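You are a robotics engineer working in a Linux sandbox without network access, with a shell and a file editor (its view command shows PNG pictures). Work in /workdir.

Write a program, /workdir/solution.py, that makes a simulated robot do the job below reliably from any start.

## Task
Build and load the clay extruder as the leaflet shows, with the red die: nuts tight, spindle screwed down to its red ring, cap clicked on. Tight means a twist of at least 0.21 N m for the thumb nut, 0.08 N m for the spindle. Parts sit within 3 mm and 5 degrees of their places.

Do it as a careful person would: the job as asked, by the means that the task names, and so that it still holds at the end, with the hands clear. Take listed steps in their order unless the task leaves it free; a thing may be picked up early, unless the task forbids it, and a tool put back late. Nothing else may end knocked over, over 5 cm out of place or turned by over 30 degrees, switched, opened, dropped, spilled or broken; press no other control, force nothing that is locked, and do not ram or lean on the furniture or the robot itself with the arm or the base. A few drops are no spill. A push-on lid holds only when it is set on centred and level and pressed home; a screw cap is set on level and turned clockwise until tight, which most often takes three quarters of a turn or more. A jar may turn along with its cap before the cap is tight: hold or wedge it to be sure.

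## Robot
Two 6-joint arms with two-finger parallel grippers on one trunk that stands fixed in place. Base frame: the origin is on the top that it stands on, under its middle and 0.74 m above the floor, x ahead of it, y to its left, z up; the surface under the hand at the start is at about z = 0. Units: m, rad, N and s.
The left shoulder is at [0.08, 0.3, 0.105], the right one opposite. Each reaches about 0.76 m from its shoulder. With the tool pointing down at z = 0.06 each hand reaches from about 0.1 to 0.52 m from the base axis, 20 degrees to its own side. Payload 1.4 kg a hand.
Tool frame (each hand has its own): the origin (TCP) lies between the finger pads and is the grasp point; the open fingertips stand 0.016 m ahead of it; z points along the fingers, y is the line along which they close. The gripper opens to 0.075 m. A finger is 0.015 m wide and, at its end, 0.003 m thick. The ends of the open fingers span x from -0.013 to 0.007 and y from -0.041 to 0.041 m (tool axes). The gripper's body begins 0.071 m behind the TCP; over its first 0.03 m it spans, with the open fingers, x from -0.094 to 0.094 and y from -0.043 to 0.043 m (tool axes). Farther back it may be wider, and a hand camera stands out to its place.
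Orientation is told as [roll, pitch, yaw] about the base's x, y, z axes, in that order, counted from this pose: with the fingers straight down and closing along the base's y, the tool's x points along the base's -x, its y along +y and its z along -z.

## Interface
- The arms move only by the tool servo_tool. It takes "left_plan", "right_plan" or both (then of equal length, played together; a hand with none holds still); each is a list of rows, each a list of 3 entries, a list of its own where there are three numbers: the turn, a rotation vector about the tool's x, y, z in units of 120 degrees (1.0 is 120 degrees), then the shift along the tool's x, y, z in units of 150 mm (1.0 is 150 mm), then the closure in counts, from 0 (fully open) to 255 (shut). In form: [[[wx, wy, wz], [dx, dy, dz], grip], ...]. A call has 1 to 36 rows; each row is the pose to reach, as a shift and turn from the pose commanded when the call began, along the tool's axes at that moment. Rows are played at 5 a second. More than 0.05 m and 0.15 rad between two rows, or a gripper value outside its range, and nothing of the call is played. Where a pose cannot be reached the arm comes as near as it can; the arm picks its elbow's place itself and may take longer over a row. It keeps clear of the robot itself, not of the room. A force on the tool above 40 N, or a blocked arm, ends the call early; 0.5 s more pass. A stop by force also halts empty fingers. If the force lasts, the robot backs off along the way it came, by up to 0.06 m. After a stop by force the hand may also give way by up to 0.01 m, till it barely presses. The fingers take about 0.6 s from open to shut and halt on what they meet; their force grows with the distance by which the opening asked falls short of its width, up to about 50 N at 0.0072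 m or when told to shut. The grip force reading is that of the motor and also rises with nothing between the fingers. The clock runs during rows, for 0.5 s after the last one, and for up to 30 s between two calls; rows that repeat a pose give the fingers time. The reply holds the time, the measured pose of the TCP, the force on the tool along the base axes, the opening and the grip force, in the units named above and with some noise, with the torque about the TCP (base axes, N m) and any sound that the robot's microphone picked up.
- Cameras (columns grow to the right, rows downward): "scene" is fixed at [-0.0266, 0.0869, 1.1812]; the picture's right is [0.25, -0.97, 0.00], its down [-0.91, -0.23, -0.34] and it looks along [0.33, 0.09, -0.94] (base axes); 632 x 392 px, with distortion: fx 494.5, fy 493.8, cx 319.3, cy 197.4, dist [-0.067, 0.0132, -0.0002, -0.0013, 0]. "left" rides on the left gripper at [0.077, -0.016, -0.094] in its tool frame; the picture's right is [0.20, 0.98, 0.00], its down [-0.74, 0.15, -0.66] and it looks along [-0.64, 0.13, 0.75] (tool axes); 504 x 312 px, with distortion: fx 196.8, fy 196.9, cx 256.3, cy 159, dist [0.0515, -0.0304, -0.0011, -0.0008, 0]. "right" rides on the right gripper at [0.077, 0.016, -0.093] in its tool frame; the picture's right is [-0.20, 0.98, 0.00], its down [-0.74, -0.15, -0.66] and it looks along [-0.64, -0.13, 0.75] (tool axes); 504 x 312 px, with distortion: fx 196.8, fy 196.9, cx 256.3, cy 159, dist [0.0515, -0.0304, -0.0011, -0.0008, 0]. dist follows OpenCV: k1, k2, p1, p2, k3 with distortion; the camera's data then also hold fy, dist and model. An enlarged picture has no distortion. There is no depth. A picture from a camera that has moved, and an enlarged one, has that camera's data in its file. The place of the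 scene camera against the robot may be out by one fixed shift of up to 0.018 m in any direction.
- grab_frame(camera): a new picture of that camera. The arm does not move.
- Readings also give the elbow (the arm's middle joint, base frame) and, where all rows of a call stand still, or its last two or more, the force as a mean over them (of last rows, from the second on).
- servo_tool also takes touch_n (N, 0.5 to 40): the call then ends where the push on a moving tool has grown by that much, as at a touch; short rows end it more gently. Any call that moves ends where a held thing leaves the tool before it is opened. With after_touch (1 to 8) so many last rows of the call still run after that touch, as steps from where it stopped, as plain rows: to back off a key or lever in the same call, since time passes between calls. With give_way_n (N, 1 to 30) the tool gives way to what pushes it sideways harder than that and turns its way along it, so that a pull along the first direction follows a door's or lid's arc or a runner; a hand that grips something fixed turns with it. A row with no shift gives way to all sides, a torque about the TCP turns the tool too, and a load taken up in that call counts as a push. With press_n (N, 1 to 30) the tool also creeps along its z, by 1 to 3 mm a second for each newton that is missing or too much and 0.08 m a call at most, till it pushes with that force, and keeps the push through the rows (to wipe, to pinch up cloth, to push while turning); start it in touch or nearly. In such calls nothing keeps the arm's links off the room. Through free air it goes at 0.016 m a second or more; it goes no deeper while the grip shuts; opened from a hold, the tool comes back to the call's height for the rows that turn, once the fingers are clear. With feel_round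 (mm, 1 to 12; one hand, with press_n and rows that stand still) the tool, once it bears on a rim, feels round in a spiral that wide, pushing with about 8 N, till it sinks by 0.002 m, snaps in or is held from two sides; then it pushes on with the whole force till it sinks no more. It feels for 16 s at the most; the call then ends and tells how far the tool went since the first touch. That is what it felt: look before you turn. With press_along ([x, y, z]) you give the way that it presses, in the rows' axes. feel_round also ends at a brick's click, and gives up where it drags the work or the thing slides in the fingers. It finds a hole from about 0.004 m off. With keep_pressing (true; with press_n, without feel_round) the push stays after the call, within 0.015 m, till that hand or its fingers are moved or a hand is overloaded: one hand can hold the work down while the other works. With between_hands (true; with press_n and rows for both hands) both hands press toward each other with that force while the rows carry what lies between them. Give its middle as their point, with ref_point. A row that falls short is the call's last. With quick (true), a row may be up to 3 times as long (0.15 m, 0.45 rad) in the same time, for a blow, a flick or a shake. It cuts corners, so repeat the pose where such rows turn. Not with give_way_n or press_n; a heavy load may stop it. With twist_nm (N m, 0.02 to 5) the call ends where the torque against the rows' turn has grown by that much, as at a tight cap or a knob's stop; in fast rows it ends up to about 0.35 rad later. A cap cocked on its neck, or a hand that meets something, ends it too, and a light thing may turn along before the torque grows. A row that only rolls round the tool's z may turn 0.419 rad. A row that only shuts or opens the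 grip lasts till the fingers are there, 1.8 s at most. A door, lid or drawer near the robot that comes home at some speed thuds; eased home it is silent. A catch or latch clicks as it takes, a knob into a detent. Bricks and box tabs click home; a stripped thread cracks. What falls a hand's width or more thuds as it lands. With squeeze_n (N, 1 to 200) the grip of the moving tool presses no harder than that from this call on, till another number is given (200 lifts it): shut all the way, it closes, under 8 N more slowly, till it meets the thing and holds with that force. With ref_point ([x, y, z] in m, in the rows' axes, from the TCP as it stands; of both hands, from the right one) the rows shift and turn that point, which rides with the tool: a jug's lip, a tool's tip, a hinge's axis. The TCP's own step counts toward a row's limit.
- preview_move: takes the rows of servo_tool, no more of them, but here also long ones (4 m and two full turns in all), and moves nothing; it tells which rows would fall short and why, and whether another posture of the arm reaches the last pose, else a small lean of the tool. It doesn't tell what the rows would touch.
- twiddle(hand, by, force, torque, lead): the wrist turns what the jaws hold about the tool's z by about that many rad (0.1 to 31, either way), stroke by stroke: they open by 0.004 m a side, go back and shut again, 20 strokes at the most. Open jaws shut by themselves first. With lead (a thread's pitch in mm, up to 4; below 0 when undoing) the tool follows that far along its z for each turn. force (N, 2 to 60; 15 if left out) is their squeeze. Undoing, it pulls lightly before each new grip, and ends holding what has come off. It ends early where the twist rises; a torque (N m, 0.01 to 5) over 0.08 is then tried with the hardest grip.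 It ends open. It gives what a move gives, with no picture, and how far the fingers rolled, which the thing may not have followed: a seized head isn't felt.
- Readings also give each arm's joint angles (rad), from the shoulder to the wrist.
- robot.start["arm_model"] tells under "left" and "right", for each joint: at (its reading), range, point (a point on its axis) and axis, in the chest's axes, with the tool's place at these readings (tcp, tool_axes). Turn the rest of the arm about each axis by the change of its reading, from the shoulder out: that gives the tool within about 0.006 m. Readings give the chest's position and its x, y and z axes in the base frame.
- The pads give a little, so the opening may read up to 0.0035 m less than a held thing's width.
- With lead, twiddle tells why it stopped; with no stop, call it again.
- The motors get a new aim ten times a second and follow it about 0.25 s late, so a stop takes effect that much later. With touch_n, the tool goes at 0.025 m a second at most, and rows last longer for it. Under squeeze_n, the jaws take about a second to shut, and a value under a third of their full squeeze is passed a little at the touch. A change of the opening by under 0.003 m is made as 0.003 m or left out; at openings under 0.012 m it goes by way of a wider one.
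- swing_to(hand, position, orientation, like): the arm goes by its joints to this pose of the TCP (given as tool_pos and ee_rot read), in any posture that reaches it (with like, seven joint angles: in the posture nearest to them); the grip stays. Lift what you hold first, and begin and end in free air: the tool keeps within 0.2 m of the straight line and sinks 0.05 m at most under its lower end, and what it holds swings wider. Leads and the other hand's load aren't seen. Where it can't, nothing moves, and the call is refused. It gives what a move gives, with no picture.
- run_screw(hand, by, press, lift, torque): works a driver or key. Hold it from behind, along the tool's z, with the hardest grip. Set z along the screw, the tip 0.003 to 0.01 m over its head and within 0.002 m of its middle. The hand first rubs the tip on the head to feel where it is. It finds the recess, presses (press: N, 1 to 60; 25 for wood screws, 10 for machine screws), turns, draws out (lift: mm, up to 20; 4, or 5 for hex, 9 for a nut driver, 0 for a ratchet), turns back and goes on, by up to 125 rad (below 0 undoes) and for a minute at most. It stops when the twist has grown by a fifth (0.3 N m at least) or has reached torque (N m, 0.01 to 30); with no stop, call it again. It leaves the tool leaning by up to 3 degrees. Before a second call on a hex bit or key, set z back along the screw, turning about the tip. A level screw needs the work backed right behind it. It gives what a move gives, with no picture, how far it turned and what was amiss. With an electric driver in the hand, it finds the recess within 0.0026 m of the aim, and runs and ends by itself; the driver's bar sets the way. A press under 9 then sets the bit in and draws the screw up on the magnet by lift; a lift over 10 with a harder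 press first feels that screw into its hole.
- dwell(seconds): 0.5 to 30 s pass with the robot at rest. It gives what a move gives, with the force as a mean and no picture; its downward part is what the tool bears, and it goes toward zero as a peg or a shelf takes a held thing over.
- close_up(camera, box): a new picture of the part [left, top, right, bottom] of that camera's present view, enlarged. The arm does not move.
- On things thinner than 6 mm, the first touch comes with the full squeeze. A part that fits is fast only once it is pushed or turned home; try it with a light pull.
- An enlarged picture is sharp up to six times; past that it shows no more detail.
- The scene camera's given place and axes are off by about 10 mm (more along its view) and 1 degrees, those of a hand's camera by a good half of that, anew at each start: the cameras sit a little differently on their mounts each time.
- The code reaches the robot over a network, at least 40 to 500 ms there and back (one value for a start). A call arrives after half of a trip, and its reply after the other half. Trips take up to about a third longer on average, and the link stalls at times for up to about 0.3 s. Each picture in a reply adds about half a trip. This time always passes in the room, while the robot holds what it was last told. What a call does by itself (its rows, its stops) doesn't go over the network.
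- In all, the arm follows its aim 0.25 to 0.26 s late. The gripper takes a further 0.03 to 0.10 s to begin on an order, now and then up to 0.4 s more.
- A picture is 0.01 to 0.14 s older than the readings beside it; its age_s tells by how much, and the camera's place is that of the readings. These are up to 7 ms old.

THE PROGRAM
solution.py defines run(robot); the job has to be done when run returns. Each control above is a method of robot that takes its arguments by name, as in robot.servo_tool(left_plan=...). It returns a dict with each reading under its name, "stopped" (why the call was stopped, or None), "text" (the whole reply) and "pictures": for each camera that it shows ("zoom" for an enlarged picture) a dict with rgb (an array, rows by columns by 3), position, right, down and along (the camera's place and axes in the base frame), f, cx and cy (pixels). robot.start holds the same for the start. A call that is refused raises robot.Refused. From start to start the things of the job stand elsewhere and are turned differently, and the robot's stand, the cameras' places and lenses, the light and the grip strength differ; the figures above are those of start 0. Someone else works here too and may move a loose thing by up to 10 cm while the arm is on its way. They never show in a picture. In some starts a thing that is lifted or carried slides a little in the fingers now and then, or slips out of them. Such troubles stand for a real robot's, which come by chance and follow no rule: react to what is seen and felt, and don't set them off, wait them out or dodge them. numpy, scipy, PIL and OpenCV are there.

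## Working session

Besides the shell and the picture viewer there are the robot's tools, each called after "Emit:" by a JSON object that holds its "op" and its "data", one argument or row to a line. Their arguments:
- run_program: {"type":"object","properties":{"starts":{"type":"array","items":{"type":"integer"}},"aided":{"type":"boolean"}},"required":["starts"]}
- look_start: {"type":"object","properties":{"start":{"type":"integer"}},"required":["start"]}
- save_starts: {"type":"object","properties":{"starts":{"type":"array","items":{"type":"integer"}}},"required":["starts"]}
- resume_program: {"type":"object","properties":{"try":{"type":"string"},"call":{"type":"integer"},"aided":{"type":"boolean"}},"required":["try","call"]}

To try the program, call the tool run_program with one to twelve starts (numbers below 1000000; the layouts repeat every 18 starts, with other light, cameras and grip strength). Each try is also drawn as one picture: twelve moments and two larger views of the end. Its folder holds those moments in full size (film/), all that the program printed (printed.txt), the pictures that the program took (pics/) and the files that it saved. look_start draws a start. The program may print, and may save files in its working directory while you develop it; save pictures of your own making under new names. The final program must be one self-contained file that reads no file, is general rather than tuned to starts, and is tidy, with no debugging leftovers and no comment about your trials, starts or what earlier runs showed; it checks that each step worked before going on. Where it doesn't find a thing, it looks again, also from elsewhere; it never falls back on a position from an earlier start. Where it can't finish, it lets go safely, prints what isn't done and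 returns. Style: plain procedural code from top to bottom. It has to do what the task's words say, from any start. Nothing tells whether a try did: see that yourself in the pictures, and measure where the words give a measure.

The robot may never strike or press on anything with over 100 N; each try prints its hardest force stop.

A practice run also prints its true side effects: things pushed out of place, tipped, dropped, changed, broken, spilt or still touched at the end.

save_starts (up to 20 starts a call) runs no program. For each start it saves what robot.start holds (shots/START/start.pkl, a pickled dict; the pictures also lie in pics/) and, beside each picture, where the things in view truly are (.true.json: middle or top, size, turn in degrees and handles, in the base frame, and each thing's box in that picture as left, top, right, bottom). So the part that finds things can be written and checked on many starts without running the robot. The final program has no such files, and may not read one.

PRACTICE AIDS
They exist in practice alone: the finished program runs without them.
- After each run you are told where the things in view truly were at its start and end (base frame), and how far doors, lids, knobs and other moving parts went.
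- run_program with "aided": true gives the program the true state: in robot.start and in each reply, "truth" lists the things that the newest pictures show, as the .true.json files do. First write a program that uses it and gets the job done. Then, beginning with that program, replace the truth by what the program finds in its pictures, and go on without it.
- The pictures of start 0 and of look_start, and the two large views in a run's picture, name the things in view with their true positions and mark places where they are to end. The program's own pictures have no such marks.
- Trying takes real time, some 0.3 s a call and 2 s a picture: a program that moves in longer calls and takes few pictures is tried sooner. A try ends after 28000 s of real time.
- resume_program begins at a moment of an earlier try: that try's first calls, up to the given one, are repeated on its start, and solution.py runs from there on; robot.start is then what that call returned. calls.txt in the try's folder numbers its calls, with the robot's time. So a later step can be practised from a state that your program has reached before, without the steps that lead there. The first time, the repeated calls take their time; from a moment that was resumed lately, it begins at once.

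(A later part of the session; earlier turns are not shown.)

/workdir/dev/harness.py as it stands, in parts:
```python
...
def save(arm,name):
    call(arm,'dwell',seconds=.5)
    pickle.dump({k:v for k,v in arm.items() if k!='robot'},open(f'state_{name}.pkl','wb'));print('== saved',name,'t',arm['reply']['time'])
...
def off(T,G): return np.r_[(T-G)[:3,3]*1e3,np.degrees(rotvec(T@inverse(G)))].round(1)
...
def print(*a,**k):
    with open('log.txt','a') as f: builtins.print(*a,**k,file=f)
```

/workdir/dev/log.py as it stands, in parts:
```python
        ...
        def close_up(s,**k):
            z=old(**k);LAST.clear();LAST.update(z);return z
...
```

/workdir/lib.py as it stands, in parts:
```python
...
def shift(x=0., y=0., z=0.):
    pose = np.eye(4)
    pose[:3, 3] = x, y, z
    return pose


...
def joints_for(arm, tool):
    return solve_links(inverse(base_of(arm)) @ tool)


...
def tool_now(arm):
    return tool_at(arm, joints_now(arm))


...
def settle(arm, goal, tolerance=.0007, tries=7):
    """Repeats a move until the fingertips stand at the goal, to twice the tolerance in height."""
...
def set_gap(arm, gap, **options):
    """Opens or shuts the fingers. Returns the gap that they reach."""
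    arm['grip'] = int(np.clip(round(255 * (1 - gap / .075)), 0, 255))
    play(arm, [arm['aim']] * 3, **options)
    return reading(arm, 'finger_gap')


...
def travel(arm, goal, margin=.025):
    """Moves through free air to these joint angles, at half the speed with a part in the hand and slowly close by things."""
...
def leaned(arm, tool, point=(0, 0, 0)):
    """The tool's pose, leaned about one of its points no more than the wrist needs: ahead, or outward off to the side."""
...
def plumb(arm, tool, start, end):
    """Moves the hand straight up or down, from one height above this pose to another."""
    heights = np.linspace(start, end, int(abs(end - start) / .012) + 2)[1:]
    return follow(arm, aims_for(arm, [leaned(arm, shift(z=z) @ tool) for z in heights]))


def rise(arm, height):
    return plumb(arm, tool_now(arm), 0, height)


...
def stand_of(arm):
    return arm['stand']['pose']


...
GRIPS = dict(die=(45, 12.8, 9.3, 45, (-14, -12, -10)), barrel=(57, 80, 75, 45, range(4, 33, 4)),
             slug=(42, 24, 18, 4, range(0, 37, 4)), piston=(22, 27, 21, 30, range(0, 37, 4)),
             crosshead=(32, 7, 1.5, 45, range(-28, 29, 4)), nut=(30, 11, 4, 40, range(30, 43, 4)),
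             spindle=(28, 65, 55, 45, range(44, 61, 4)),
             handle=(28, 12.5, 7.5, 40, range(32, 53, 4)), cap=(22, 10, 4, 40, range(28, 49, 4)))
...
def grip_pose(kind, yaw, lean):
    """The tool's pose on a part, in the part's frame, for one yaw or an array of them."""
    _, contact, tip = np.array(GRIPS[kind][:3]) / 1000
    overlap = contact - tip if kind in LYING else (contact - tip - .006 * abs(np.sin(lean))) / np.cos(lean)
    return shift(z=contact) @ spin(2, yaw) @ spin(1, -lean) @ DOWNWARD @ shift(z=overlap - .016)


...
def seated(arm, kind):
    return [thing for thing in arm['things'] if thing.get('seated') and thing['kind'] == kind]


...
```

```bash
cd /workdir; cat dev/harness.py; echo ------; cat dev/log.py; echo ------; cat dev/t1.py; echo -----; cat dev/seed.py; ls dev tools
```

```text
import pickle,time,os,traceback
np.set_printoptions(precision=1,suppress=True,linewidth=200)
def save(arm,name):
    call(arm,'dwell',seconds=.5)
    pickle.dump({k:v for k,v in arm.items() if k!='robot'},open(f'state_{name}.pkl','wb'));print('== saved',name,'t',arm['reply']['time'])
def load(robot,path):
    arm=pickle.load(open('/workdir/runs/'+path,'rb'));arm.update(robot=robot,reply=robot.start);arm['fallen']=dict.fromkeys(arm['fallen'],.6);return arm
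def mm(T): return (T[:3,3]*1e3).round(1)
def off(T,G): return np.r_[(T-G)[:3,3]*1e3,np.degrees(rotvec(T@inverse(G)))].round(1)
ARMS=[]
_new_arm=new_arm
def new_arm(*a):
    ARMS.append(_new_arm(*a));return ARMS[-1]
_load=load
def load(*a):
    ARMS.append(_load(*a));return ARMS[-1]
def guarded(f):
    def run(robot):
        try: f(robot)
        except Exception:
            print(''.join(traceback.format_exc().splitlines(True)[-9:]))
            for arm in ARMS:
                if 'stand' in arm: pickle.dump({k:v for k,v in arm.items() if k!='robot'},open('state_crash.pkl','wb'))
    return run
import builtins
def print(*a,**k):
    with open('log.txt','a') as f: builtins.print(*a,**k,file=f)
------
def _wrap(name,after):
    old=globals()[name]
    def new(*a,**k):
        t=a[0]['reply']['time'];r=old(*a,**k);after(r,t,*a,**k);return r
    globals()[name]=new
def _truth(arm,kind,cam=None):
    names=dict(die='strap die',barrel='extruder barrel',slug='clay slug',handle='wing handle',nut='thumb nut',cap='lock cap')
    return [(t['centre'],t['yaw'],t['tilt']) for t in LAST.get('truth',[]) if t['name']==names.get(kind,kind)]
LAST={};FITS=[]
_look=look
def look(arm,camera,*a,**k):
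    r=arm['robot'];old=r.close_up
    class P:
        def close_up(s,**k):
            z=old(**k);LAST.clear();LAST.update(z);return z
    v=_look(dict(arm,robot=P()),camera,*a,**k);LAST['view']=v;return v
def _pic(f,tag):
    v=LAST['view'];im=np.ascontiguousarray(v['smooth'].astype(np.uint8))
    if 'points' in f:
        for p,g in zip(pixels(v,apply(f['pose'],f['points'])),f['good']): cv2.circle(im,tuple(int(round(x)) for x in p),1,(0,255,0) if g else (255,0,255),-1)
    cv2.imwrite('fit_%03d_%s.png'%(len(FITS),tag),im[:,:,::-1]);FITS.append(1)
_fit=fit;RECENT=[]
def fit(view,*a,**k):
    r=_fit(view,*a,**k);RECENT.append((view,r));del RECENT[:-60];return r
def _mh(f,t,arm):
    fs=[r for v,r in RECENT if v.get('lenient') and v['smooth'] is LAST['view']['smooth']];f=max(fs,key=lambda r:r['score']+.08*(r is fs[0]))
    h=arm['held'];P=h['pose'];c=apply(P,[0,0,GRIPS[h['kind']][1]/1000])*1e3
    print('  held %.0f'%t,h['kind'],'gap %.1f'%(reading(arm,'finger_gap')*1e3),'fit %.2f/%d'%(f['score'],f['count']),c,'lean %.1f side %.1f yaw %.0f'%(np.degrees(np.arctan2(-P[0,2],-P[2,2])),np.degrees(P[1,2]),np.degrees(np.arctan2(P[1,0],P[1,1]))),_truth(arm,h['kind'])[:1] or '');_pic(f,h['kind'])
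_wrap('measure_held',_mh)
def _ss(r,t,arm,guide,point): f=RECENT[-1][1];print('  guide',guide['kind'],r*1e3,'%.2f/%d'%(f['score'],f['count']));_pic(f,'guide')
_wrap('seen_shift',_ss)
_wrap('grasp',lambda r,t,arm,th,g:print('  grasp %.0f'%t,th['kind'],r,'lean %.0f'%np.degrees(np.arccos(-g[2,2])),mm(th['pose']),'at %.0f yaw %.0f'%(1e3*apply(g,[0,0,.011])[0],np.degrees(np.arctan2(-g[0,1],g[1,1]))),'FAINT'*bool(th.get('faint')),'gap %.1f'%(reading(arm,'finger_gap')*1e3)))
_wrap('choose_detour',lambda r,t,arm,th,*a:print('  detour',th['kind'],'room %.1f'%(r[0]*1e3),'lean %.0f'%np.degrees(np.arccos(-r[1][2,2])),mm(r[2])))
_ih=is_holding
def is_holding(arm):
    r=_ih(arm)
    if not r: print('  NOT HOLDING',arm['held']['kind'],reading(arm,'finger_gap'))
    return r
_wrap('lay_down',lambda r,t,arm,g:print('  laid',mm(g)))
_wrap('check',lambda r,t,arm,th,*d:r or print('  not seen',th['kind'],'kept' if any(x is th for x in arm['things']) else 'FORGOTTEN'))
_lower=lower
def lower(arm,goal):
    global glide
    old=glide;out=[]
    def glide(a,g,*p,**k):
        out.append('%s'%off(tool_now(a),goal)[:3]);r=old(a,g,*p,**k);out.append('>%.0f'%((g-goal)[2,3]*1e3)+(' '+r if r else ''));return r
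    try: return _lower(arm,goal)
    finally:
        glide=old;sg=(goal@arm['held']['pose']-goal@mount_of(arm))[:3,3] if arm['held'] else [1,0]
        print('  lower',arm['held'] and arm['held']['kind'],'n=%d'%sum(o.startswith('>%.0f'%(FREE[arm['held']['kind']][0]*1e3)) for o in out),'sight',apply(spin(2,-np.arctan2(sg[1],sg[0])),off(tool_now(arm),goal)[:3]),' '.join(out[2:40]),off(tool_now(arm),goal),reading(arm,'wrist_force'))
def _in(f,t,arm,thing,seat): kind=thing['kind'];print('  inspect',kind,off(f['pose'],seat),'%.2f/%d'%(f['score'],f['count']),_truth(arm,kind));_pic(f,'in_'+kind)
_wrap('inspect',_in)
_wrap('bore_lightness',lambda r,t,arm:print('  bore %.2f'%r))
def _st(r,t,arm,thread):
    print('%.0f%s'%(np.degrees(r[0]),'' if not r[1] else '!' if 'torque' in r[1] else '~' if 'left the' in r[1] else r[1]),end=' ')
    if 'truth' in arm['robot'].start:
        tq=reading(arm,'torque');look(arm,arm['hand'])
        T=sorted(_truth(arm,thread['kind']),key=lambda x:norm(np.array(x[0])-thread['pose'][:3,3]))[:1]
        with open('strokes.txt','a') as f: builtins.print(thread['kind'],'%.0f'%np.degrees(r[0]),(r[1] or '')[-90:].replace(' ','_') or '-',tq[2],*(T[0] if T else ['none']),file=f)
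_wrap('stroke',_st)
_wrap('is_tight',lambda r,t,arm,th:print('[%s %.2f %.0f]'%(r,reading(arm,'torque')[2],np.degrees(th['yaws'][0]-heading(tool_now(arm)@inverse(th['grip'])))),end=' '))
_measure=measure
def measure(arm,camera,kind,guess,doubt,listed=None,give=0.):
    r=_measure(arm,camera,kind,guess,doubt,listed,give)
    if upright(kind) in arm['fallen'] and r[1]>.1: print('  fallen %.0f'%arm['reply']['time'],camera,kind,'listed'*bool(listed)+'CH'*bool(arm['changed'][cells_of(middle_of(dict(kind=kind,pose=r[0]))[:2])]),'%.2f'%r[1],(middle_of(dict(kind=kind,pose=r[0]))*1e3).round(),'tilt %.0f'%np.degrees(np.arccos(np.clip(r[0][2,2],-1,1))),_truth(arm,upright(kind)) or '')
    if listed:
        with open('checks.txt','a') as f: builtins.print('%.0f'%arm['reply']['time'],kind.replace(' ','_'),doubt,'%.2f'%r[1],*off(r[0],guess)[:3],file=f)
        if r[1]<.3 and LAST.get('view'):
            p,n,_=outline(LAST['view'],SHAPES[kind],r[0],[]);_pic(dict(pose=r[0],points=p,good=np.ones(len(p))),'check_%s_%02d'%(kind[:5],100*r[1]))
    return r
_wrap('ring_height',lambda r,t,arm:print('  ring %.1f'%(r*1e3),_truth(arm,'spindle')))
_call=call
def call(arm,control,**k):
    r=_call(arm,control,**k)
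    if r.get('heard'): print('  HEARD',r['heard'],r['time'])
    if r.get('stopped') and 'twist_nm' not in k: print('  STOP',r['stopped'][:70],r['time'])
    return r
_follow=follow
def follow(arm,path,*a,**k):
    q0=motors(arm);t=arm['reply']['time'];r=_follow(arm,path,*a,**k)
    with open('moves.pkl','ab') as f: pickle.dump(dict(q0=q0,path=np.array(path),q1=motors(arm),aim=arm['aim'],held=arm['held'] and arm['held']['kind'],hand=arm['hand'],t=t,t1=arm['reply']['time'],k=k,r=r),f)
    return r

------
_attempt=attempt
def attempt(arm,step,*a):
    def logged(arm):
        try: return step(arm)
        except (Setback,ValueError):
            print('  at',' < '.join(f.name for f in traceback.extract_tb(sys.exc_info()[2])[:0:-1] if f.name!='new'),'t',arm['reply']['time']);raise
    print('#',step.__name__,arm['reply']['time']);r=_attempt(arm,logged,*a)
    N.append(1);pickle.dump({k:v for k,v in arm.items() if k!='robot'},open('state_%02d.pkl'%len(N),'wb'));return r
N=[]
import sys
run=guarded(run)
-----
SEED=1;POWER=1.3
dev:
bad.pkl
calib.py
harness.py
log.py
probe.pkl
seed.py
settle.py
t1.py
t2.py
t3.py
t4.py
t5.py
t6.py

tools:
aim.py
brief.sh
build.py
bundle.py
cov.py
dieset.py
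drops.sh
dv.py
fake.py
fing.py
fr.py
heldpics.py
lay.py
leaf.py
map.py
mc.py
mont.py
mv.py
near.py
plan.py
pt.py
rb.py
samp.py
show.sh
st.py
sub.py
whole.py
```

```bash
cd /workdir; cat src/4_arm.py src/5_motion.py
```

```text
# ---------------------------------------------------------------- the arm's kinematics and errors

LOW = np.array([-2.5, -1.536, .58, -1.536, -1.536, -2.059])
HIGH = np.array([2.5, 2.059, 3.054, 1.536, 1.536, 2.059])
UPPER_ARM, FOREARM, WRIST, HAND = .264, (.245, 0, .06), .074, (-.044, 0, -.1663)
DOWNWARD = np.diag([-1., 1, -1, 1])
LEFT_CAMERA = dict(position=(.077, -.016, -.093), right=(.2032, .9791, .0009), down=(-.7384, .1539, -.6566),
                   along=(-.643, .1328, .7542))
# What the readings do not show, as (typical value, spread); the calibration estimates it.
ERRORS = dict(offset=([0] * 6, [.002] + [.04] * 5), mount=([0] * 6, [.008, .008, .012] + [.008] * 3),
              base=([0, 0, -.003, 0, -.015, 0], [1e-5, 1e-5, .004, .005, .006, 1e-5]),
              sag=([.001, .002, .007, .014], [.001, .001, .003, .006]), slack=([.003] * 4, [.002] * 4),
              play=([0] * 6, [.002, 1e-5, 1e-5, 1e-5, .001, .001]), stand=([0] * 3, [.05, .05, .1]))


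def links(joints):
    """Frames of the upper arm, the forearm, the wrist and the tool, from the arm's foot."""
    q = np.moveaxis(np.asarray(joints), -1, 0)
    upper = spin(2, q[0]) @ shift(.02) @ spin(1, q[1])
    fore = upper @ shift(z=UPPER_ARM) @ spin(1, q[2] - np.pi / 2)
    wrist = fore @ shift(*FOREARM) @ spin(1, q[3] - np.pi / 2)
    return upper, fore, wrist, wrist @ shift(z=-WRIST) @ spin(0, q[4]) @ spin(2, q[5]) @ shift(*HAND) @ DOWNWARD


def foot_of(hand):
    return shift(.06, .3 if hand == 'left' else -.3, .105)


def base_of(arm):
    return arm['foot'] @ frame(*np.split(arm['errors']['base'], 2))


def tool_at(arm, joints):
    return base_of(arm) @ links(joints)[3]


def solve_links(tool):
    """Joint angles for one tool pose from the arm's foot, or an array of them; NaN where the arm is too short."""
    hand = tool @ DOWNWARD @ inverse(shift(*HAND))
    x, y, z = np.moveaxis(hand[..., :3, 3], -1, 0)
    yaw = np.arctan2(y, x)
    local = spin(2, -yaw) @ hand
    pitch = np.arctan2(local[..., 0, 2], local[..., 2, 2])
    out, up = np.hypot(x, y) - .02 + WRIST * np.sin(pitch), z + WRIST * np.cos(pitch)
    fore = norm(FOREARM)
    cosine = (out ** 2 + up ** 2 - UPPER_ARM ** 2 - fore ** 2) / (2 * UPPER_ARM * fore)
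    bend = np.arccos(np.where(abs(cosine) < 1, cosine, np.nan))
    shoulder = np.arctan2(out, up) - np.arctan2(fore * np.sin(bend), UPPER_ARM + fore * cosine)
    elbow = bend + np.arctan2(FOREARM[2], FOREARM[0])
    return np.stack([yaw, shoulder, elbow, wrapped(pitch + np.pi - shoulder - elbow),
                     -np.arcsin(np.clip(local[..., 1, 2], -1, 1)), np.arctan2(local[..., 1, 0], local[..., 1, 1])], -1)


def joints_for(arm, tool):
    return solve_links(inverse(base_of(arm)) @ tool)


def jacobian(joints):
    """Shift and turn of the TCP, in base axes, for each radian of each joint."""
    tools = links(joints + np.eye(7, 6, -1) * 1e-6)[3]
    return np.c_[tools[1:, :3, 3] - tools[0, :3, 3], rotvec(tools[1:] @ inverse(tools[0]))].T / 1e-6


def burden(joints):
    """The torques of the arm's own weight on its joints."""
    upper, fore, wrist, tool = links(joints)
    outward = spin(2, np.asarray(joints)[..., 0])[..., :3, 0]
    mass = (tool @ [-.04, 0, -.11, 1])[..., :3]
    points = upper[..., :3, 3], fore[..., :3, 3], wrist[..., :3, 3], mass
    shoulder, elbow, pitch, hand = [(point * outward).sum(-1) for point in points]
    sideways = (np.cross(mass - (wrist @ [0, 0, -WRIST, 1])[..., :3], [0, 0, -1]) * wrist[..., :3, 0]).sum(-1)
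    return 9.8 * np.stack([0 * hand, 1.2 * elbow + .9 * (pitch + hand) - 3 * shoulder, .9 * (pitch + hand - 2 * elbow),
                           .9 * (hand - pitch), .7 * sideways, 0 * hand], -1)


def bending(arm, joints):
    """How far the true joints lie from the motors: fixed offsets, and sag and slack under the arm's weight."""
    torque, errors = burden(joints), arm['errors']
    return errors['offset'] + torque * np.pad(errors['sag'], 1) + np.tanh(torque / .05) * np.pad(errors['slack'], 1)


def true_joints(arm, motor_angles, way):
    return motor_angles + bending(arm, motor_angles) + arm['errors']['play'] * way


def motors_for(arm, joints):
    return joints - bending(arm, joints - arm['errors']['offset'])


def limits(arm):
    """The least and the greatest joint angles; the shoulder stays short of the mast, behind which the hand would be trapped."""
    low, high = LOW + arm['errors']['offset'], HIGH + arm['errors']['offset']
    low[0], high[0] = (-1.7, high[0]) if arm['hand'] == 'left' else (low[0], 1.7)
    return low, high


def leeway(arm, joints):
    """Distance to the nearest joint limit, negative where the joints cannot be reached."""
    low, high = limits(arm)
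    return np.nan_to_num(np.minimum(joints - low, high - joints).min(-1), nan=-1.)


def mount_of(arm):
    mount = axes_of(LEFT_CAMERA)
    if arm['hand'] == 'right':
        mount = np.diag([1, -1, 1, 1]) @ mount @ np.diag([-1, 1, 1, 1])
    return mount @ frame(*np.split(arm['errors']['mount'], 2))


def reading(arm, name):
    return np.array(arm['reply'][arm['hand'] + '_' + name])


def motors(arm):
    """The motors' angles; they follow from the tool's reading more finely than they are read themselves."""
    q, side = reading(arm, 'joint angles'), np.sign(arm['foot'][1, 3])
    coarse = np.array([-side * q[0], q[1], q[3], q[4], side * (q[5] - np.pi / 2), side * q[6]])
    tool = frame(reading(arm, 'tool_pos'), Rotation.from_euler('xyz', reading(arm, 'ee_rot')).as_rotvec()) @ DOWNWARD
    fine = solve_links(inverse(arm['foot']) @ tool)
    return fine if abs(fine - coarse).max() < .006 else coarse


def joints_now(arm):
    return true_joints(arm, motors(arm), arm['way'])


def tool_now(arm):
    return tool_at(arm, joints_now(arm))
# ---------------------------------------------------------------- moving the soft joints

STICTION = np.array([8, 7, 10, 15, 17, 17]) / 1000  # how far a joint trails its aim, and more for each N m of burden
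RUBBING = np.array([0, 2, 1.6, 5, 25, 0]) / 1000
DROOP = np.array([0, .1, .5, 1, 10, 0]) / 1000
STIFFNESS = np.array([80, 80, 70, 11, 9, 8])
WEIGHTS = dict(die=.3, barrel=1.85, slug=.7, piston=.8, crosshead=1.6, nut=.5, spindle=1., handle=.3, cap=.05)


def new_arm(robot, hand):
    arm = dict(robot=robot, hand=hand, foot=foot_of(hand), reply=robot.start, grip=0,
               way=np.zeros(6), errors={name: np.array(value, float) for name, (value, _) in ERRORS.items()},
               lenses=robot.start['pictures'], scene=axes_of(robot.start['pictures']['scene']), things=[], doubted=[],
               fallen={}, bare=np.zeros((0, 3)), held=None, thread=None, stiction=STICTION, heard='', barred=[],
               missed=[], changed=np.zeros(GRID.shape[:2], bool), dice=np.random.default_rng(0))
    anchor(arm)
    return arm


def call(arm, control, **arguments):
    """Uses one of the robot's controls, keeps its readings and sounds, and notes which way each motor last turned."""
    before = motors(arm)
    try:
        arm['reply'] = getattr(arm['robot'], control)(**arguments)
    except arm['robot'].Refused as refusal:
        raise Setback(f'a move was refused ({refusal})')
    arm['heard'] += str(arm['reply'].get('heard', ''))
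    arm['way'] = np.clip(arm['way'] + (motors(arm) - before) / .002, -1, 1)
    return arm['reply']


def anchor(arm):
    """Makes the commanded pose known by commanding the place where the arm stands; if refused, after the next move."""
    arm['aim'] = np.clip(motors(arm), LOW + .01, HIGH - .01)
    tool = arm['foot'] @ links(arm['aim'])[3]
    angles = Rotation.from_matrix((tool @ DOWNWARD)[:3, :3]).as_euler('xyz')
    try:
        call(arm, 'swing_to', hand=arm['hand'], position=tool[:3, 3].tolist(), orientation=angles.tolist())
        arm['anchored'] = True
    except Setback:
        arm['anchored'] = False


def divide(start, goal, step=.04, turn=.12):
    """Evenly spaced joint rows from start to goal with no more than this shift and turn of the tool in each."""
    ends = links(np.linspace(start, goal, 21))[3]
    moves = inverse(ends[:-1]) @ ends[1:]
    count = 20 * max(norm(moves[:, :3, 3], axis=1).max() / step, norm(rotvec(moves), axis=1).max() / turn)
    return list(np.linspace(start, goal, int(count) + 2)[1:])


def play(arm, aims, **options):
    """Plays rows of motor angles. Returns why the arm stopped early, or None."""
    aims = list(np.clip(aims, LOW + .002, HIGH - .002))
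    aims = [row for a, b in zip([arm['aim']] + aims, aims) for row in divide(a, b, .049, .148)]
    for first in range(0, len(aims), 36):
        batch = aims[first:first + 36]
        moves = inverse(links(arm['aim'])[3]) @ links(batch)[3]
        rows = [[(rotvec(move) / np.radians(120)).tolist(), (move[:3, 3] / .15).tolist(), arm['grip']] for move in moves]
        reply = call(arm, 'servo_tool', **{arm['hand'] + '_plan': rows}, **options)
        arm['aim'] = batch[-1]
        stopped = reply['stopped'] or ('out of reach' if 'out of reach' in reply['text'] else None)
        if stopped == 'out of reach':
            failed = min(norm(np.array(batch) - motors(arm), axis=1).argmin() + 2, len(batch) - 1)
            arm['barred'].append(true_joints(arm, batch[failed], 0))
        if stopped:
            anchor(arm)
            return stopped
    if not arm['anchored']:
        anchor(arm)
    return None


def strain(arm, joints, push, twist):
    """How far the motors must aim beyond the joints to bear the held part, push it down and twist it clockwise."""
    if not arm['held']:
        return np.zeros(6)
    force = np.array([0, 0, WEIGHTS[upright(arm['held']['kind'])] - push])
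    lever = links(joints)[3][:3, :3] @ middle_of(arm['held'])
    return jacobian(joints).T @ np.r_[force, np.cross(lever, force) - [0, 0, twist]] / STIFFNESS


def follow(arm, path, push=0., twist=0., **options):
    """Moves the motors along a path, leading each joint by its friction so that it arrives, and learns that friction."""
    path = np.array([motors(arm)] + list(path))
    steps, whole, torques = np.diff(path, axis=0), path[-1] - path[0], burden(path[1:])
    ways = np.where(abs(steps) > .002, np.sign(steps), np.sign(whole) * (abs(whole) > .0015))
    plain = np.array([row + strain(arm, row, push, twist) for row in path[1:]]) - DROOP * torques
    aims = list(plain + ways * (arm['stiction'] + RUBBING * abs(torques)))
    stopped = play(arm, aims + [aims[-1]] * 2 + [plain[-1]], **options)
    if not (stopped or push or twist):
        short = np.clip((path[-1] - motors(arm)) * ways[-1], -.01, .01) * (whole * ways[-1] > .04)
        arm['stiction'] = np.clip(arm['stiction'] + .15 * short, STICTION / 3, STICTION * 2)
    return stopped


def between(start, goal, step=.01):
    """Tool poses along the straight line from start to goal."""
    turn = rotvec(inverse(start) @ goal)
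    count = int(max(norm(goal[:3, 3] - start[:3, 3]) / step, norm(turn) / .1)) + 1
    shares = np.linspace(0, 1, count + 1)[1:]
    return np.array([shift(*(goal - start)[:3, 3] * share) @ start @ frame(turn=turn * share) for share in shares])


def aims_for(arm, tools):
    joints = joints_for(arm, np.array(tools))
    if leeway(arm, joints).min() < -.02:
        raise Setback('a pose is out of reach')
    return motors_for(arm, joints)


def glide(arm, goal, step=.01, **options):
    """Moves the tool in a straight line."""
    return follow(arm, aims_for(arm, between(tool_now(arm), goal, step)), **options)


def settle(arm, goal, tolerance=.0007, tries=7):
    """Repeats a move until the fingertips stand at the goal, to twice the tolerance in height."""
    for _ in range(tries):
        tool = tool_now(arm)
        if norm((tool - goal)[:3] @ [0, 0, .016, 1] * [1, 1, .5]) < tolerance and norm(rotvec(inverse(goal) @ tool)) < .012:
            break
        follow(arm, aims_for(arm, [goal]))


def set_gap(arm, gap, **options):
    """Opens or shuts the fingers. Returns the gap that they reach."""
    arm['grip'] = int(np.clip(round(255 * (1 - gap / .075)), 0, 255))
    play(arm, [arm['aim']] * 3, **options)
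    return reading(arm, 'finger_gap')
```

```bash
cd /workdir; cat src/A_handle.py | sed -n '1,52p;119,290p'; cat tools/build.py; cat tools/brief.sh
```

```text
# ---------------------------------------------------------------- taking a part from the table

def loose(arm, kind=None):
    return [thing for thing in arm['things'] if not thing.get('seated') and thing['kind'] not in ('stand', 'leaflet')
            and kind in (None, upright(thing['kind']))]


def seated(arm, kind):
    return [thing for thing in arm['things'] if thing.get('seated') and thing['kind'] == kind]


def list_seated(arm, kind, seat):
    arm['things'].append(dict(kind=kind, pose=seat, seated=True))
    return arm['things'][-1]


def is_listed(arm, thing):
    return any(other is thing for other in arm['things'])


def forget(arm, thing):
    arm['things'] = [other for other in arm['things'] if other is not thing]


def doubt_place(arm, thing):
    if is_listed(arm, thing):
        forget(arm, thing)
        arm['doubted'].append(thing)


def point_camera(arm, point, near, far):
    """Points the open hand at a point from this range of distances, with a clear view. Returns whether it could."""
    way, lean, roll, back = arm['dice'].uniform([-np.pi, 0, -np.pi, near], [np.pi, 1.05, np.pi, far], (6000, 4)).T
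    tools = shift(*point) @ spin(2, way) @ spin(1, -lean) @ spin(2, roll) @ DOWNWARD
    tools[:, :3, 3] -= back[:, None] * tools[:, :3, 2]
    tools = tools[leeway(arm, joints_for(arm, tools)) > .08][:500]
    if not len(tools):
        return False
    joints, sights = joints_for(arm, tools), (tools @ mount_of(arm))[:, :3, 3] - point
    lines = point + np.linspace(.15, 1, 12)[:, None, None] * sights
    beside = np.min([distance_to(solids, pose, lines) for solids, pose in in_the_way(arm) + [(MAST, np.eye(4))]], 0)
    slant = np.arccos(sights[:, 2] / norm(sights, axis=1))
    cost = abs(joints[:, 4:]).sum(1) + 5 * norm(sights, axis=1) + 5 * np.maximum(slant - .8, 0)
    cost += 30 * np.maximum(.04 - beside, 0).sum(0)
    room = clearance(arm, joints, tool_balls(arm, .075), in_the_way(arm), floor=.07)
    best = np.argmax(np.minimum(room, .035) - .003 * cost - (room < .012))
    if room[best] >= .012:
        travel(arm, joints[best])
        set_gap(arm, .075)
    return room[best] >= .012


    found = max(fits, key=lambda found: found['score'] + .08 * (found is fits[0]))
    if found['score'] > .6:
        held['pose'] = inverse(tool) @ (slot_along_y(view, found['pose']) if held['kind'] == 'die' else found['pose'])


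def grasp(arm, thing, grip):
    """Goes over a thing, looks again and takes it with the tool at this pose on it. Returns False if it is not where it was."""
    kind, expected = thing['kind'], thing['pose']
    set_gap(arm, open_gap(kind))
    travel(arm, joints_for(arm, expected @ grip @ shift(z=-hover_back(kind))))
    reach = norm((expected - arm['foot'])[:2, 3])
    if not check(arm, thing, .008, np.interp(reach, [.3, .5], [.003, .015])):  # far out, the arm's sag is little known
        doubt_place(arm, thing)
        return False
    if kind not in TABLE_YAWS:
        thing['pose'] = thing['pose'] @ spin(2, heading(inverse(thing['pose']) @ expected))
    goal = thing['pose'] @ grip
    thing['pose'][2, 3] = max(thing['pose'][2, 3], LYING.get(kind, np.eye(4))[2, 3])
    if norm((thing['pose'] - expected)[:3, 3]) > .008 or norm(rotvec(inverse(expected) @ thing['pose'])) > .2:
        thing['shifts'] = thing.get('shifts', 0) + 1
        if thing['shifts'] < 3 or pick_ease(arm, kind, thing['pose'] @ grip[None], in_the_way(arm, thing))[0] < 0:
            return False
    glide(arm, goal @ shift(z=-hover_back(kind) + .02))
    settle(arm, goal @ shift(z=-hover_back(kind) + .02), .002)
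    glide(arm, goal)
    settle(arm, goal, .001, 5)
    set_gap(arm, 0, squeeze_n=GRIPS[kind][3])
    arm['held'] = dict(kind=kind, pose=inverse(tool_now(arm)) @ goal @ inverse(grip))
    if not is_holding(arm):
        arm['barred'] = arm['barred'][-2:] + [joints_now(arm)]
        arm['missed'].append(middle_of(thing)[:2])
        doubt_place(arm, thing)
        let_go(arm, open_gap(kind), hover_back(kind))
        raise Setback(f'the fingers have missed the {kind}')
    forget(arm, thing)
    glide(arm, shift(z=.025) @ tool_now(arm))
    measure_held(arm)
    return True


def let_go(arm, gap, back):
    """Opens the fingers and draws them back along the tool's axis."""
    arm['held'] = None
    set_gap(arm, gap)
    glide(arm, tool_now(arm) @ shift(z=-back))


def lay_down(arm, goal):
    """Lays the held part on the table, with the tool at this pose."""
    kind = arm['held']['kind']
    goal = shift(z=-apply(goal @ arm['held']['pose'], corners(SHAPES[kind]))[:, 2].min()) @ goal
    travel(arm, joints_for(arm, shift(z=.025) @ goal))
    glide(arm, shift(z=.004) @ goal)
    glide(arm, shift(z=-.001) @ goal)
    pose = tool_now(arm) @ arm['held']['pose']
    laid = dict(kind=upright(kind) if abs(pose[2, 2]) > .7 else kind, pose=pose)
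    yaw = np.arctan2(*pose[1::-1, 2]) if laid['kind'] in LYING else heading(pose)
    laid['pose'] = shift(*middle_of(laid)[:2]) @ spin(2, yaw) @ LYING.get(laid['kind'], np.eye(4))
    let_go(arm, open_gap(kind), hover_back(kind))
    arm['things'].insert(0, laid)
    check(arm, laid, .008)


def put_aside(arm):
    """Lays the held part on a free spot of the table."""
    kind, spots = arm['held']['kind'], free_spots(arm, arm['held']['kind'])
    tools = np.vstack([spots @ spin(2, yaw) @ inverse(arm['held']['pose']) for yaw in BOTH_WAYS])
    lay_down(arm, tools[pick_ease(arm, kind, tools, in_the_way(arm)).argmax()])


def take(arm, kind, seat):
    """Takes a part of this kind so that it can go to the seat. Returns the yaw that it is to have there."""
    thing = None
    for _ in range(8):
        last, thing = thing, search(arm, kind)
        if thing is not last:
            overlook(arm, middle_of(thing))
        if not is_listed(arm, thing):
            continue
        choice = thing['kind'] not in TIPPED and choose_grip(arm, thing, seat)
        if choice:
            lean, yaw, seat_yaw = choice
            if grasp(arm, thing, grip_pose(kind, yaw, lean)):
                arm['held']['pose'] = arm['held']['pose'] @ spin(2, yaw)
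                return seat_yaw
        else:
            thing, grip, spot = choose_move(arm, thing, seat)
            if grasp(arm, thing, grip):
                lay_down(arm, spot @ grip)
    raise Setback(f'the {kind} could not be taken')


# ---------------------------------------------------------------- setting a part in its place

# Where a part is tried round its measured place: along the camera's line of sight, where the measure is weakest, and across it.
NUDGES = sorted(((along, across) for along in np.arange(-3, 4) * .0015 for across in np.arange(-2, 3) * .0012),
                key=lambda nudge: np.hypot(nudge[0] / 2.2, nudge[1]))[:19]


def seen_shift(arm, guide, point):
    """By how much the hand camera sees a seated thing away from its listed place, at this point."""
    shape = SHAPES[guide['kind']]
    view = look(arm, arm['hand'], [point], .085 if guide['kind'] in ('stand', 'crosshead') else .045) or look(arm, arm['hand'])
    others = in_view(arm, arm['hand'], guide)
    if arm['held']:
        others.append((SHAPES[arm['held']['kind']], tool_now(arm) @ arm['held']['pose']))
    found = fit(view, shape, guide['pose'], [.002, .002, .001, .003, .003, .005], others, search=.004, pivot=point)
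    return np.clip(found['change'][:3], -.002, .002) if found['score'] > .5 else np.zeros(3)


def bring(arm, seat, guide):
    """Carries the held part over its seat and measures it, and the guide if any. Returns the tool's pose that seats it."""
    kind = arm['held']['kind']
    travel(arm, joints_for(arm, leaned(arm, shift(z=FREE[kind][1]) @ seat @ inverse(arm['held']['pose']))))
    measure_held(arm)
    plumb(arm, seat @ inverse(arm['held']['pose']), FREE[kind][1], FREE[kind][0] + .004)
    measure_held(arm)
    correction = seen_shift(arm, guide, seat[:3, 3]) if guide else np.zeros(3)
    return shift(*correction) @ seat @ inverse(arm['held']['pose'])


def lower(arm, goal):
    """Lowers the held part from where it is free to the goal; where it catches, it is lifted and tried beside."""
    kind, foot = arm['held']['kind'], arm['held']['pose'][:3, 3]
    free, sight = FREE[kind][0], apply(goal, foot) - (goal @ mount_of(arm))[:3, 3]
    heights = np.linspace(free, -.002, int(free / .009) + 2)[1:]

    def height_now():
        return apply(tool_now(arm), foot)[2] - apply(goal, foot)[2]

    def sinks(x, y, height, extra=0.):
        aim = leaned(arm, shift(x, y, height - extra) @ goal, foot)
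        glide(arm, aim, .004)
        if norm(apply(tool_now(arm) - aim, foot)[:2]) > .007:
            raise Setback(f'the {kind} goes in askew')
        return height_now() < max(height + .003, .001 if kind in THREADS else .002)

    for along, across in NUDGES:
        x, y = spin(2, np.arctan2(sight[1], sight[0]))[:2, :2] @ [along + .0012 * (kind in THREADS), across]
        above = leaned(arm, shift(x, y, free) @ goal, foot)
        glide(arm, above)
        settle(arm, above)
        if kind in THREADS and height_now() < free / 2:
            return  # the thread has caught it
        if all(sinks(x, y, height) or sinks(x, y, height, .002) for height in heights):
            return
    raise Setback(f'the {kind} does not go in')


def leave(arm):
    """Lets go of the held part where it is and lifts the fingers clear of it."""
    kind, arm['held'] = arm['held']['kind'], None
    clear = height_of(kind) - GRIPS[kind][2] / 1000 + .008
    set_gap(arm, reading(arm, 'finger_gap') + .006)
    rise(arm, clear)
    if FREE[kind][1] > clear + .03:
        set_gap(arm, .03)
        rise(arm, FREE[kind][1] - clear)


def inspect(arm, thing, seat):
    """Measures a listed part that should be at this seat. Returns its pose and the share of its outline that fits."""
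    kind, shape, others = thing['kind'], SHAPES[thing['kind']], in_view(arm, arm['hand'], thing)
    view = look(arm, arm['hand'], apply(seat, corners(shape)), .02) or look(arm, arm['hand'])
    spread = [.001, .001, .006, .05, .05, .03 if kind in SYMMETRY else .001]
    fits = [fit(view, shape, shift(z=z) @ seat, spread, others) for z in (0, .006, .012, -.006)]
    fits = [fit(dict(view, lenient=.6), shape, found['pose'], spread, others) for found in fits]
    return max(fits, key=lambda found: found['score'])
"""python3 tools/build.py [devfile ...] -> solution.py (and lib.py without the dev part)"""
import sys,glob
parts=[open(f).read().strip('\n') for f in sorted(glob.glob('/workdir/src/[0-9A-Z]_*.py'))]
text='\n\n\n'.join(parts)+'\n'
open('/workdir/lib.py','w').write(text)
if sys.argv[1:]!=['lib']: open('/workdir/solution.py','w').write(text+''.join('\n\n'+open(f).read() for f in sys.argv[1:]))
#!/bin/bash
# usage: brief.sh NNN -> only the unusual lines of a batch
cd /workdir
for d in runs/$1_*; do echo "=== $d $(tail -1 $d/calls.txt | cut -d' ' -f1-3) $(tail -1 $d/log.txt | cut -c1-60)"; grep "Setback\|^  at \|FORGOT\|grasp.*False\|lower.*n=[5-9]\|lower.*n=1[0-9]\|Error\|line [0-9]\|held.* fit 0\.[0-5]" $d/log.txt | sed 's/the arm was stopped on its way/STOP/;s/; the commanded pose.*//' | cut -c1-${2:-100} | head -${3:-12}; done
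```

```bash
cd /workdir; cat > dev/t7.py <<'E'
def peek(arm,tag):
    seen={}
    for cam in ('scene',arm['hand']):
        z=arm['robot'].close_up(camera=cam,box=[0,0,504,312])
        for t in z.get('truth',[]): seen[(t['name'],round(t['centre'][2],2))]=t
    y0=round(stand_of(arm)[1,3]/.05)*.05
    out=[]
    for (n,zz),t in sorted(seen.items(),key=lambda kv:kv[0][1]):
        c=np.array(t['centre'])-[.36,y0,0]
        if n in('strap die','extruder barrel','clay slug','piston') and norm(c[:2])<.02: out.append('%s(%d %d %d%s)'%(n.split()[-1][:3],*np.round(c*1e3),' t%s'%t['tilt'] if t['tilt'] else ''))
    print('  peek %-12s'%tag,' '.join(out))
def centre_old(arm):
    barrel, gap = seated(arm, 'barrel')[0], .066
    goal = stand_of(arm) @ shift(z=.062) @ grip_pose('barrel', 0, np.radians(40))
    peek(arm,'before')
    set_gap(arm, gap)
    travel(arm, joints_for(arm, leaned(arm, shift(z=.03) @ goal)))
    plumb(arm, goal, .03, 0)
    settle(arm, goal)
    set_gap(arm, 0, squeeze_n=GRIPS['barrel'][3])
    middle = tool_now(arm)
    peek(arm,'gripped')
    save(arm,'gripped')
    for way in (.0034, 0), (0, .004):
        for share in (-1, 1, -.5, 0):
            settle(arm, shift(*np.multiply(way, share)) @ middle, .0005 + .0013 * abs(share), 3)
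            peek(arm,'%s %s'%((np.multiply(way, share)*1e3).round(1),off(tool_now(arm),middle)))
    set_gap(arm, gap)
    rise(arm, .02)
    peek(arm,'after')
_ls=load_slug
def load_slug2(arm):
    _ls(arm);peek(arm,'slug')
STEPS=STEPS[:2]+(('s1',load_slug2),('s2',load_slug2),('c',centre_old))
E
python3 tools/build.py dev/harness.py dev/log.py dev/t1.py dev/t7.py && python3 -c "import solution"
```

```text
(no output)
```

Emit:
{"op": "run_program", "data": {
  "starts": [132,133,134,135,136],
  "aided": true
}}

```text
start 132: the program ran to its end; ended at 387 s after 272 calls; force stops 0; side effects: none; picture: runs/087_start132/film.png
truly, at the start (base frame, m): strap die middle [0.099, 0.466, 0.008], turned 156.0 degrees; extruder barrel middle [0.491, 0.329, 0.043], turned 177.0 degrees; clay slug middle [0.394, 0.632, 0.015], turned -59.0 degrees; clay slug middle [0.488, 0.572, 0.015], turned 80.0 degrees; piston middle [0.433, 0.501, 0.018], turned -159.0 degrees; crosshead middle [0.104, 0.117, 0.007], turned 132.0 degrees; wing handle middle [0.217, 0.324, 0.009], turned 25.0 degrees; thumb nut middle [0.468, 0.189, 0.008], turned -18.0 degrees; thumb nut middle [0.282, 0.038, 0.008], turned -96.0 degrees; spindle middle [0.502, 0.058, 0.013], turned -73.0 degrees; lock cap middle [0.173, 0.217, 0.009], turned 27.0 degrees; coil die middle [0.265, 0.61, 0.008], turned -70.0 degrees; long ware board middle [0.48, -0.2, 0.006], turned -88.0 degrees; star die middle [0.255, 0.43, 0.008], turned -70.0 degrees; bagged clay middle [0.45, 0.85, 0.043], turned -94.0 degrees; spindle block middle [0.425, 0.1, 0.017], turned -90.0 degrees
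truly, at the end (base frame, m): strap die middle [0.36, 0.301, 0.06], turned 90.0 degrees; extruder barrel middle [0.359, 0.301, 0.105], turned 176.0 degrees; clay slug middle [0.361, 0.302, 0.113], turned -105.0 degrees; clay slug middle [0.359, 0.3, 0.083], turned 48.0 degrees; piston middle [0.433, 0.501, 0.018], turned -159.0 degrees; crosshead middle [0.104, 0.117, 0.007], turned 132.0 degrees; wing handle middle [0.217, 0.324, 0.009], turned 25.0 degrees; thumb nut middle [0.468, 0.189, 0.008], turned -18.0 degrees; thumb nut middle [0.282, 0.038, 0.008], turned -96.0 degrees; spindle middle [0.502, 0.058, 0.013], turned -73.0 degrees; lock cap middle [0.173, 0.217, 0.009], turned 27.0 degrees; star die middle [0.255, 0.43, 0.008], turned -70.0 degrees; coil die middle [0.265, 0.61, 0.008], turned -70.0 degrees

start 133: the program ran to its end; ended at 627 s after 400 calls; force stops 0; side effects: none; picture: runs/087_start133/film.png
truly, at the start (base frame, m): strap die middle [0.232, 0.298, 0.008], turned -24.0 degrees; extruder barrel middle [0.149, 0.429, 0.043], turned 46.0 degrees; clay slug middle [0.473, 0.282, 0.015], turned -59.0 degrees; clay slug middle [0.362, 0.603, 0.015], turned -4.0 degrees; piston middle [0.463, 0.561, 0.018], turned 74.0 degrees; crosshead middle [0.158, 0.078, 0.007], turned -6.0 degrees; wing handle middle [0.207, 0.179, 0.009], turned -36.0 degrees; thumb nut middle [0.464, 0.361, 0.008], turned 102.0 degrees; thumb nut middle [0.311, 0.169, 0.008], turned 78.0 degrees; spindle middle [0.524, 0.174, 0.013], turned 5.0 degrees; lock cap middle [0.274, 0.073, 0.009], turned 115.0 degrees; long ware board middle [0.48, -0.2, 0.006], turned -88.0 degrees; star die middle [0.255, 0.43, 0.008], turned -70.0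 degrees; spindle block middle [0.425, 0.1, 0.017], turned -90.0 degrees; leaflet middle [0.636, 0.525, 0.133], turned -89.0 degrees; coil die middle [0.265, 0.61, 0.008], turned -70.0 degrees
truly, at the end (base frame, m): strap die middle [0.36, 0.3, 0.06], turned 90.0 degrees; extruder barrel middle [0.36, 0.299, 0.105], turned -45.0 degrees; clay slug middle [0.36, 0.301, 0.113], turned -89.0 degrees; clay slug middle [0.36, 0.301, 0.083], turned -51.0 degrees; piston middle [0.463, 0.561, 0.018], turned 74.0 degrees; crosshead middle [0.158, 0.078, 0.007], turned -6.0 degrees; wing handle middle [0.207, 0.179, 0.009], turned -36.0 degrees; thumb nut middle [0.464, 0.361, 0.008], turned 102.0 degrees; thumb nut middle [0.311, 0.169, 0.008], turned 78.0 degrees; spindle middle [0.524, 0.174, 0.013], turned 5.0 degrees; lock cap middle [0.274, 0.073, 0.009], turned 115.0 degrees; star die middle [0.255, 0.43, 0.008], turned -70.0 degrees; coil die middle [0.265, 0.61, 0.008], turned -70.0 degrees

start 134: the program ran to its end; ended at 407 s after 280 calls; force stops 0; side effects: none; picture: runs/087_start134/film.png
truly, at the start (base frame, m): strap die middle [0.366, 0.607, 0.008], turned -117.0 degrees; extruder barrel middle [0.493, 0.566, 0.043], turned -167.0 degrees; clay slug middle [0.293, 0.481, 0.015], turned 83.0 degrees; clay slug middle [0.437, 0.286, 0.015], turned 17.0 degrees; piston middle [0.438, 0.392, 0.018], turned -81.0 degrees; crosshead middle [0.506, 0.175, 0.007], turned 50.0 degrees; wing handle middle [0.204, 0.23, 0.009], turned 149.0 degrees; thumb nut middle [0.508, 0.281, 0.008], turned -8.0 degrees; thumb nut middle [0.277, -0.058, 0.008], turned -113.0 degrees; spindle middle [0.408, 0.131, 0.012], turned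 -73.0 degrees; lock cap middle [0.213, 0.149, 0.009], turned -32.0 degrees; coil die middle [0.265, 0.56, 0.008], turned -70.0 degrees; long ware board middle [0.48, -0.25, 0.006], turned -88.0 degrees; star die middle [0.255, 0.38, 0.008], turned -70.0 degrees; bagged clay middle [0.45, 0.8, 0.043], turned -94.0 degrees; spindle block middle [0.425, 0.05, 0.017], turned -90.0 degrees
truly, at the end (base frame, m): strap die middle [0.36, 0.25, 0.06], turned 89.0 degrees; extruder barrel middle [0.36, 0.251, 0.105], turned 163.0 degrees; clay slug middle [0.36, 0.251, 0.113], turned 27.0 degrees; clay slug middle [0.362, 0.251, 0.083], turned -59.0 degrees; piston middle [0.438, 0.392, 0.018], turned -81.0 degrees; crosshead middle [0.506, 0.175, 0.007], turned 50.0 degrees; wing handle middle [0.204, 0.23, 0.009], turned 149.0 degrees; thumb nut middle [0.508, 0.281, 0.008], turned -8.0 degrees; thumb nut middle [0.277, -0.058, 0.008], turned -113.0 degrees; spindle middle [0.408, 0.131, 0.012], turned -73.0 degrees; lock cap middle [0.213, 0.149, 0.009], turned -32.0 degrees; coil die middle [0.265, 0.56, 0.008], turned -70.0 degrees; star die middle [0.255, 0.38, 0.008], turned -70.0 degrees

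start 135: the program ran to its end; ended at 436 s after 288 calls; force stops 0; side effects: none; picture: runs/087_start135/film.png
truly, at the start (base frame, m): strap die middle [0.128, -0.181, 0.008], turned -101.0 degrees; extruder barrel middle [0.46, -0.029, 0.043], turned -121.0 degrees; clay slug middle [0.387, -0.328, 0.015], turned -174.0 degrees; clay slug middle [0.483, -0.123, 0.015], turned 48.0 degrees; piston middle [0.492, 0.104, 0.018], turned 69.0 degrees; crosshead middle [0.243, -0.415, 0.007], turned -177.0 degrees; wing handle middle [0.25, -0.334, 0.009], turned -173.0 degrees; thumb nut middle [0.306, -0.519, 0.008], turned 103.0 degrees; thumb nut middle [0.194, -0.527, 0.008], turned -15.0 degrees; spindle middle [0.535, -0.468, 0.012], turned 82.0 degrees; lock cap middle [0.462, -0.245, 0.009], turned 155.0 degrees; bagged clay middle [0.45, 0.35, 0.043], turned -94.0 degrees; coil die middle [0.265, 0.11, 0.008], turned -70.0 degrees; spindle block middle [0.425, -0.4, 0.017], turned -90.0 degrees; leaflet middle [0.649, 0.008, 0.133], turned -88.0 degrees; long ware board middle [0.48, -0.7, 0.006], turned -88.0 degrees
truly, at the end (base frame, m): strap die middle [0.361, -0.2, 0.06], turned -89.0 degrees; extruder barrel middle [0.361, -0.2, 0.105], turned -148.0 degrees; clay slug middle [0.361, -0.198, 0.113], turned 59.0 degrees; piston middle [0.492, 0.104, 0.018], turned 69.0 degrees; crosshead middle [0.243, -0.415, 0.007], turned -177.0 degrees; wing handle middle [0.25, -0.334, 0.009], turned -173.0 degrees; thumb nut middle [0.306, -0.519, 0.008], turned 103.0 degrees; thumb nut middle [0.194, -0.527, 0.008], turned -15.0 degrees; spindle middle [0.535, -0.468, 0.012], turned 82.0 degrees; lock cap middle [0.462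, -0.245, 0.009], turned 155.0 degrees; spindle block middle [0.425, -0.4, 0.017], turned -90.0 degrees

start 136: the program ran to its end; ended at 501 s after 335 calls; force stops 0; side effects: none; picture: runs/087_start136/film.png
truly, at the start (base frame, m): strap die middle [0.427, 0.037, 0.008], turned -159.0 degrees; extruder barrel middle [0.166, -0.13, 0.043], turned 178.0 degrees; clay slug middle [0.508, -0.246, 0.015], turned 98.0 degrees; clay slug middle [0.489, -0.065, 0.015], turned -128.0 degrees; piston middle [0.351, 0.129, 0.018], turned 11.0 degrees; crosshead middle [0.17, -0.511, 0.007], turned 109.0 degrees; wing handle middle [0.197, -0.241, 0.009], turned 7.0 degrees; thumb nut middle [0.349, -0.545, 0.008], turned -34.0 degrees; thumb nut middle [0.328, -0.388, 0.008], turned -54.0 degrees; spindle middle [0.234, -0.353, 0.012], turned -60.0 degrees; lock cap middle [0.278, -0.522, 0.009], turned 124.0 degrees; bagged clay middle [0.45, 0.35, 0.043], turned -94.0 degrees; spindle block middle [0.425, -0.4, 0.017], turned -90.0 degrees; coil die middle [0.265, 0.11, 0.008], turned -70.0 degrees; star die middle [0.255, -0.07, 0.008], turned -70.0 degrees; leaflet middle [0.652, 0.021, 0.133], turned -93.0 degrees
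truly, at the end (base frame, m): strap die middle [0.36, -0.2, 0.06], turned 90.0 degrees; extruder barrel middle [0.36, -0.201, 0.105], turned 136.0 degrees; clay slug middle [0.359, -0.2, 0.113], turned 93.0 degrees; piston middle [0.351, 0.129, 0.018], turned 11.0 degrees; wing handle middle [0.197, -0.241, 0.009], turned 7.0 degrees; thumb nut middle [0.349, -0.545, 0.008], turned -34.0 degrees; thumb nut middle [0.328, -0.388, 0.008], turned -54.0 degrees; spindle middle [0.234, -0.353, 0.012], turned -60.0 degrees; lock cap middle [0.278, -0.522, 0.009], turned 124.0 degrees
```

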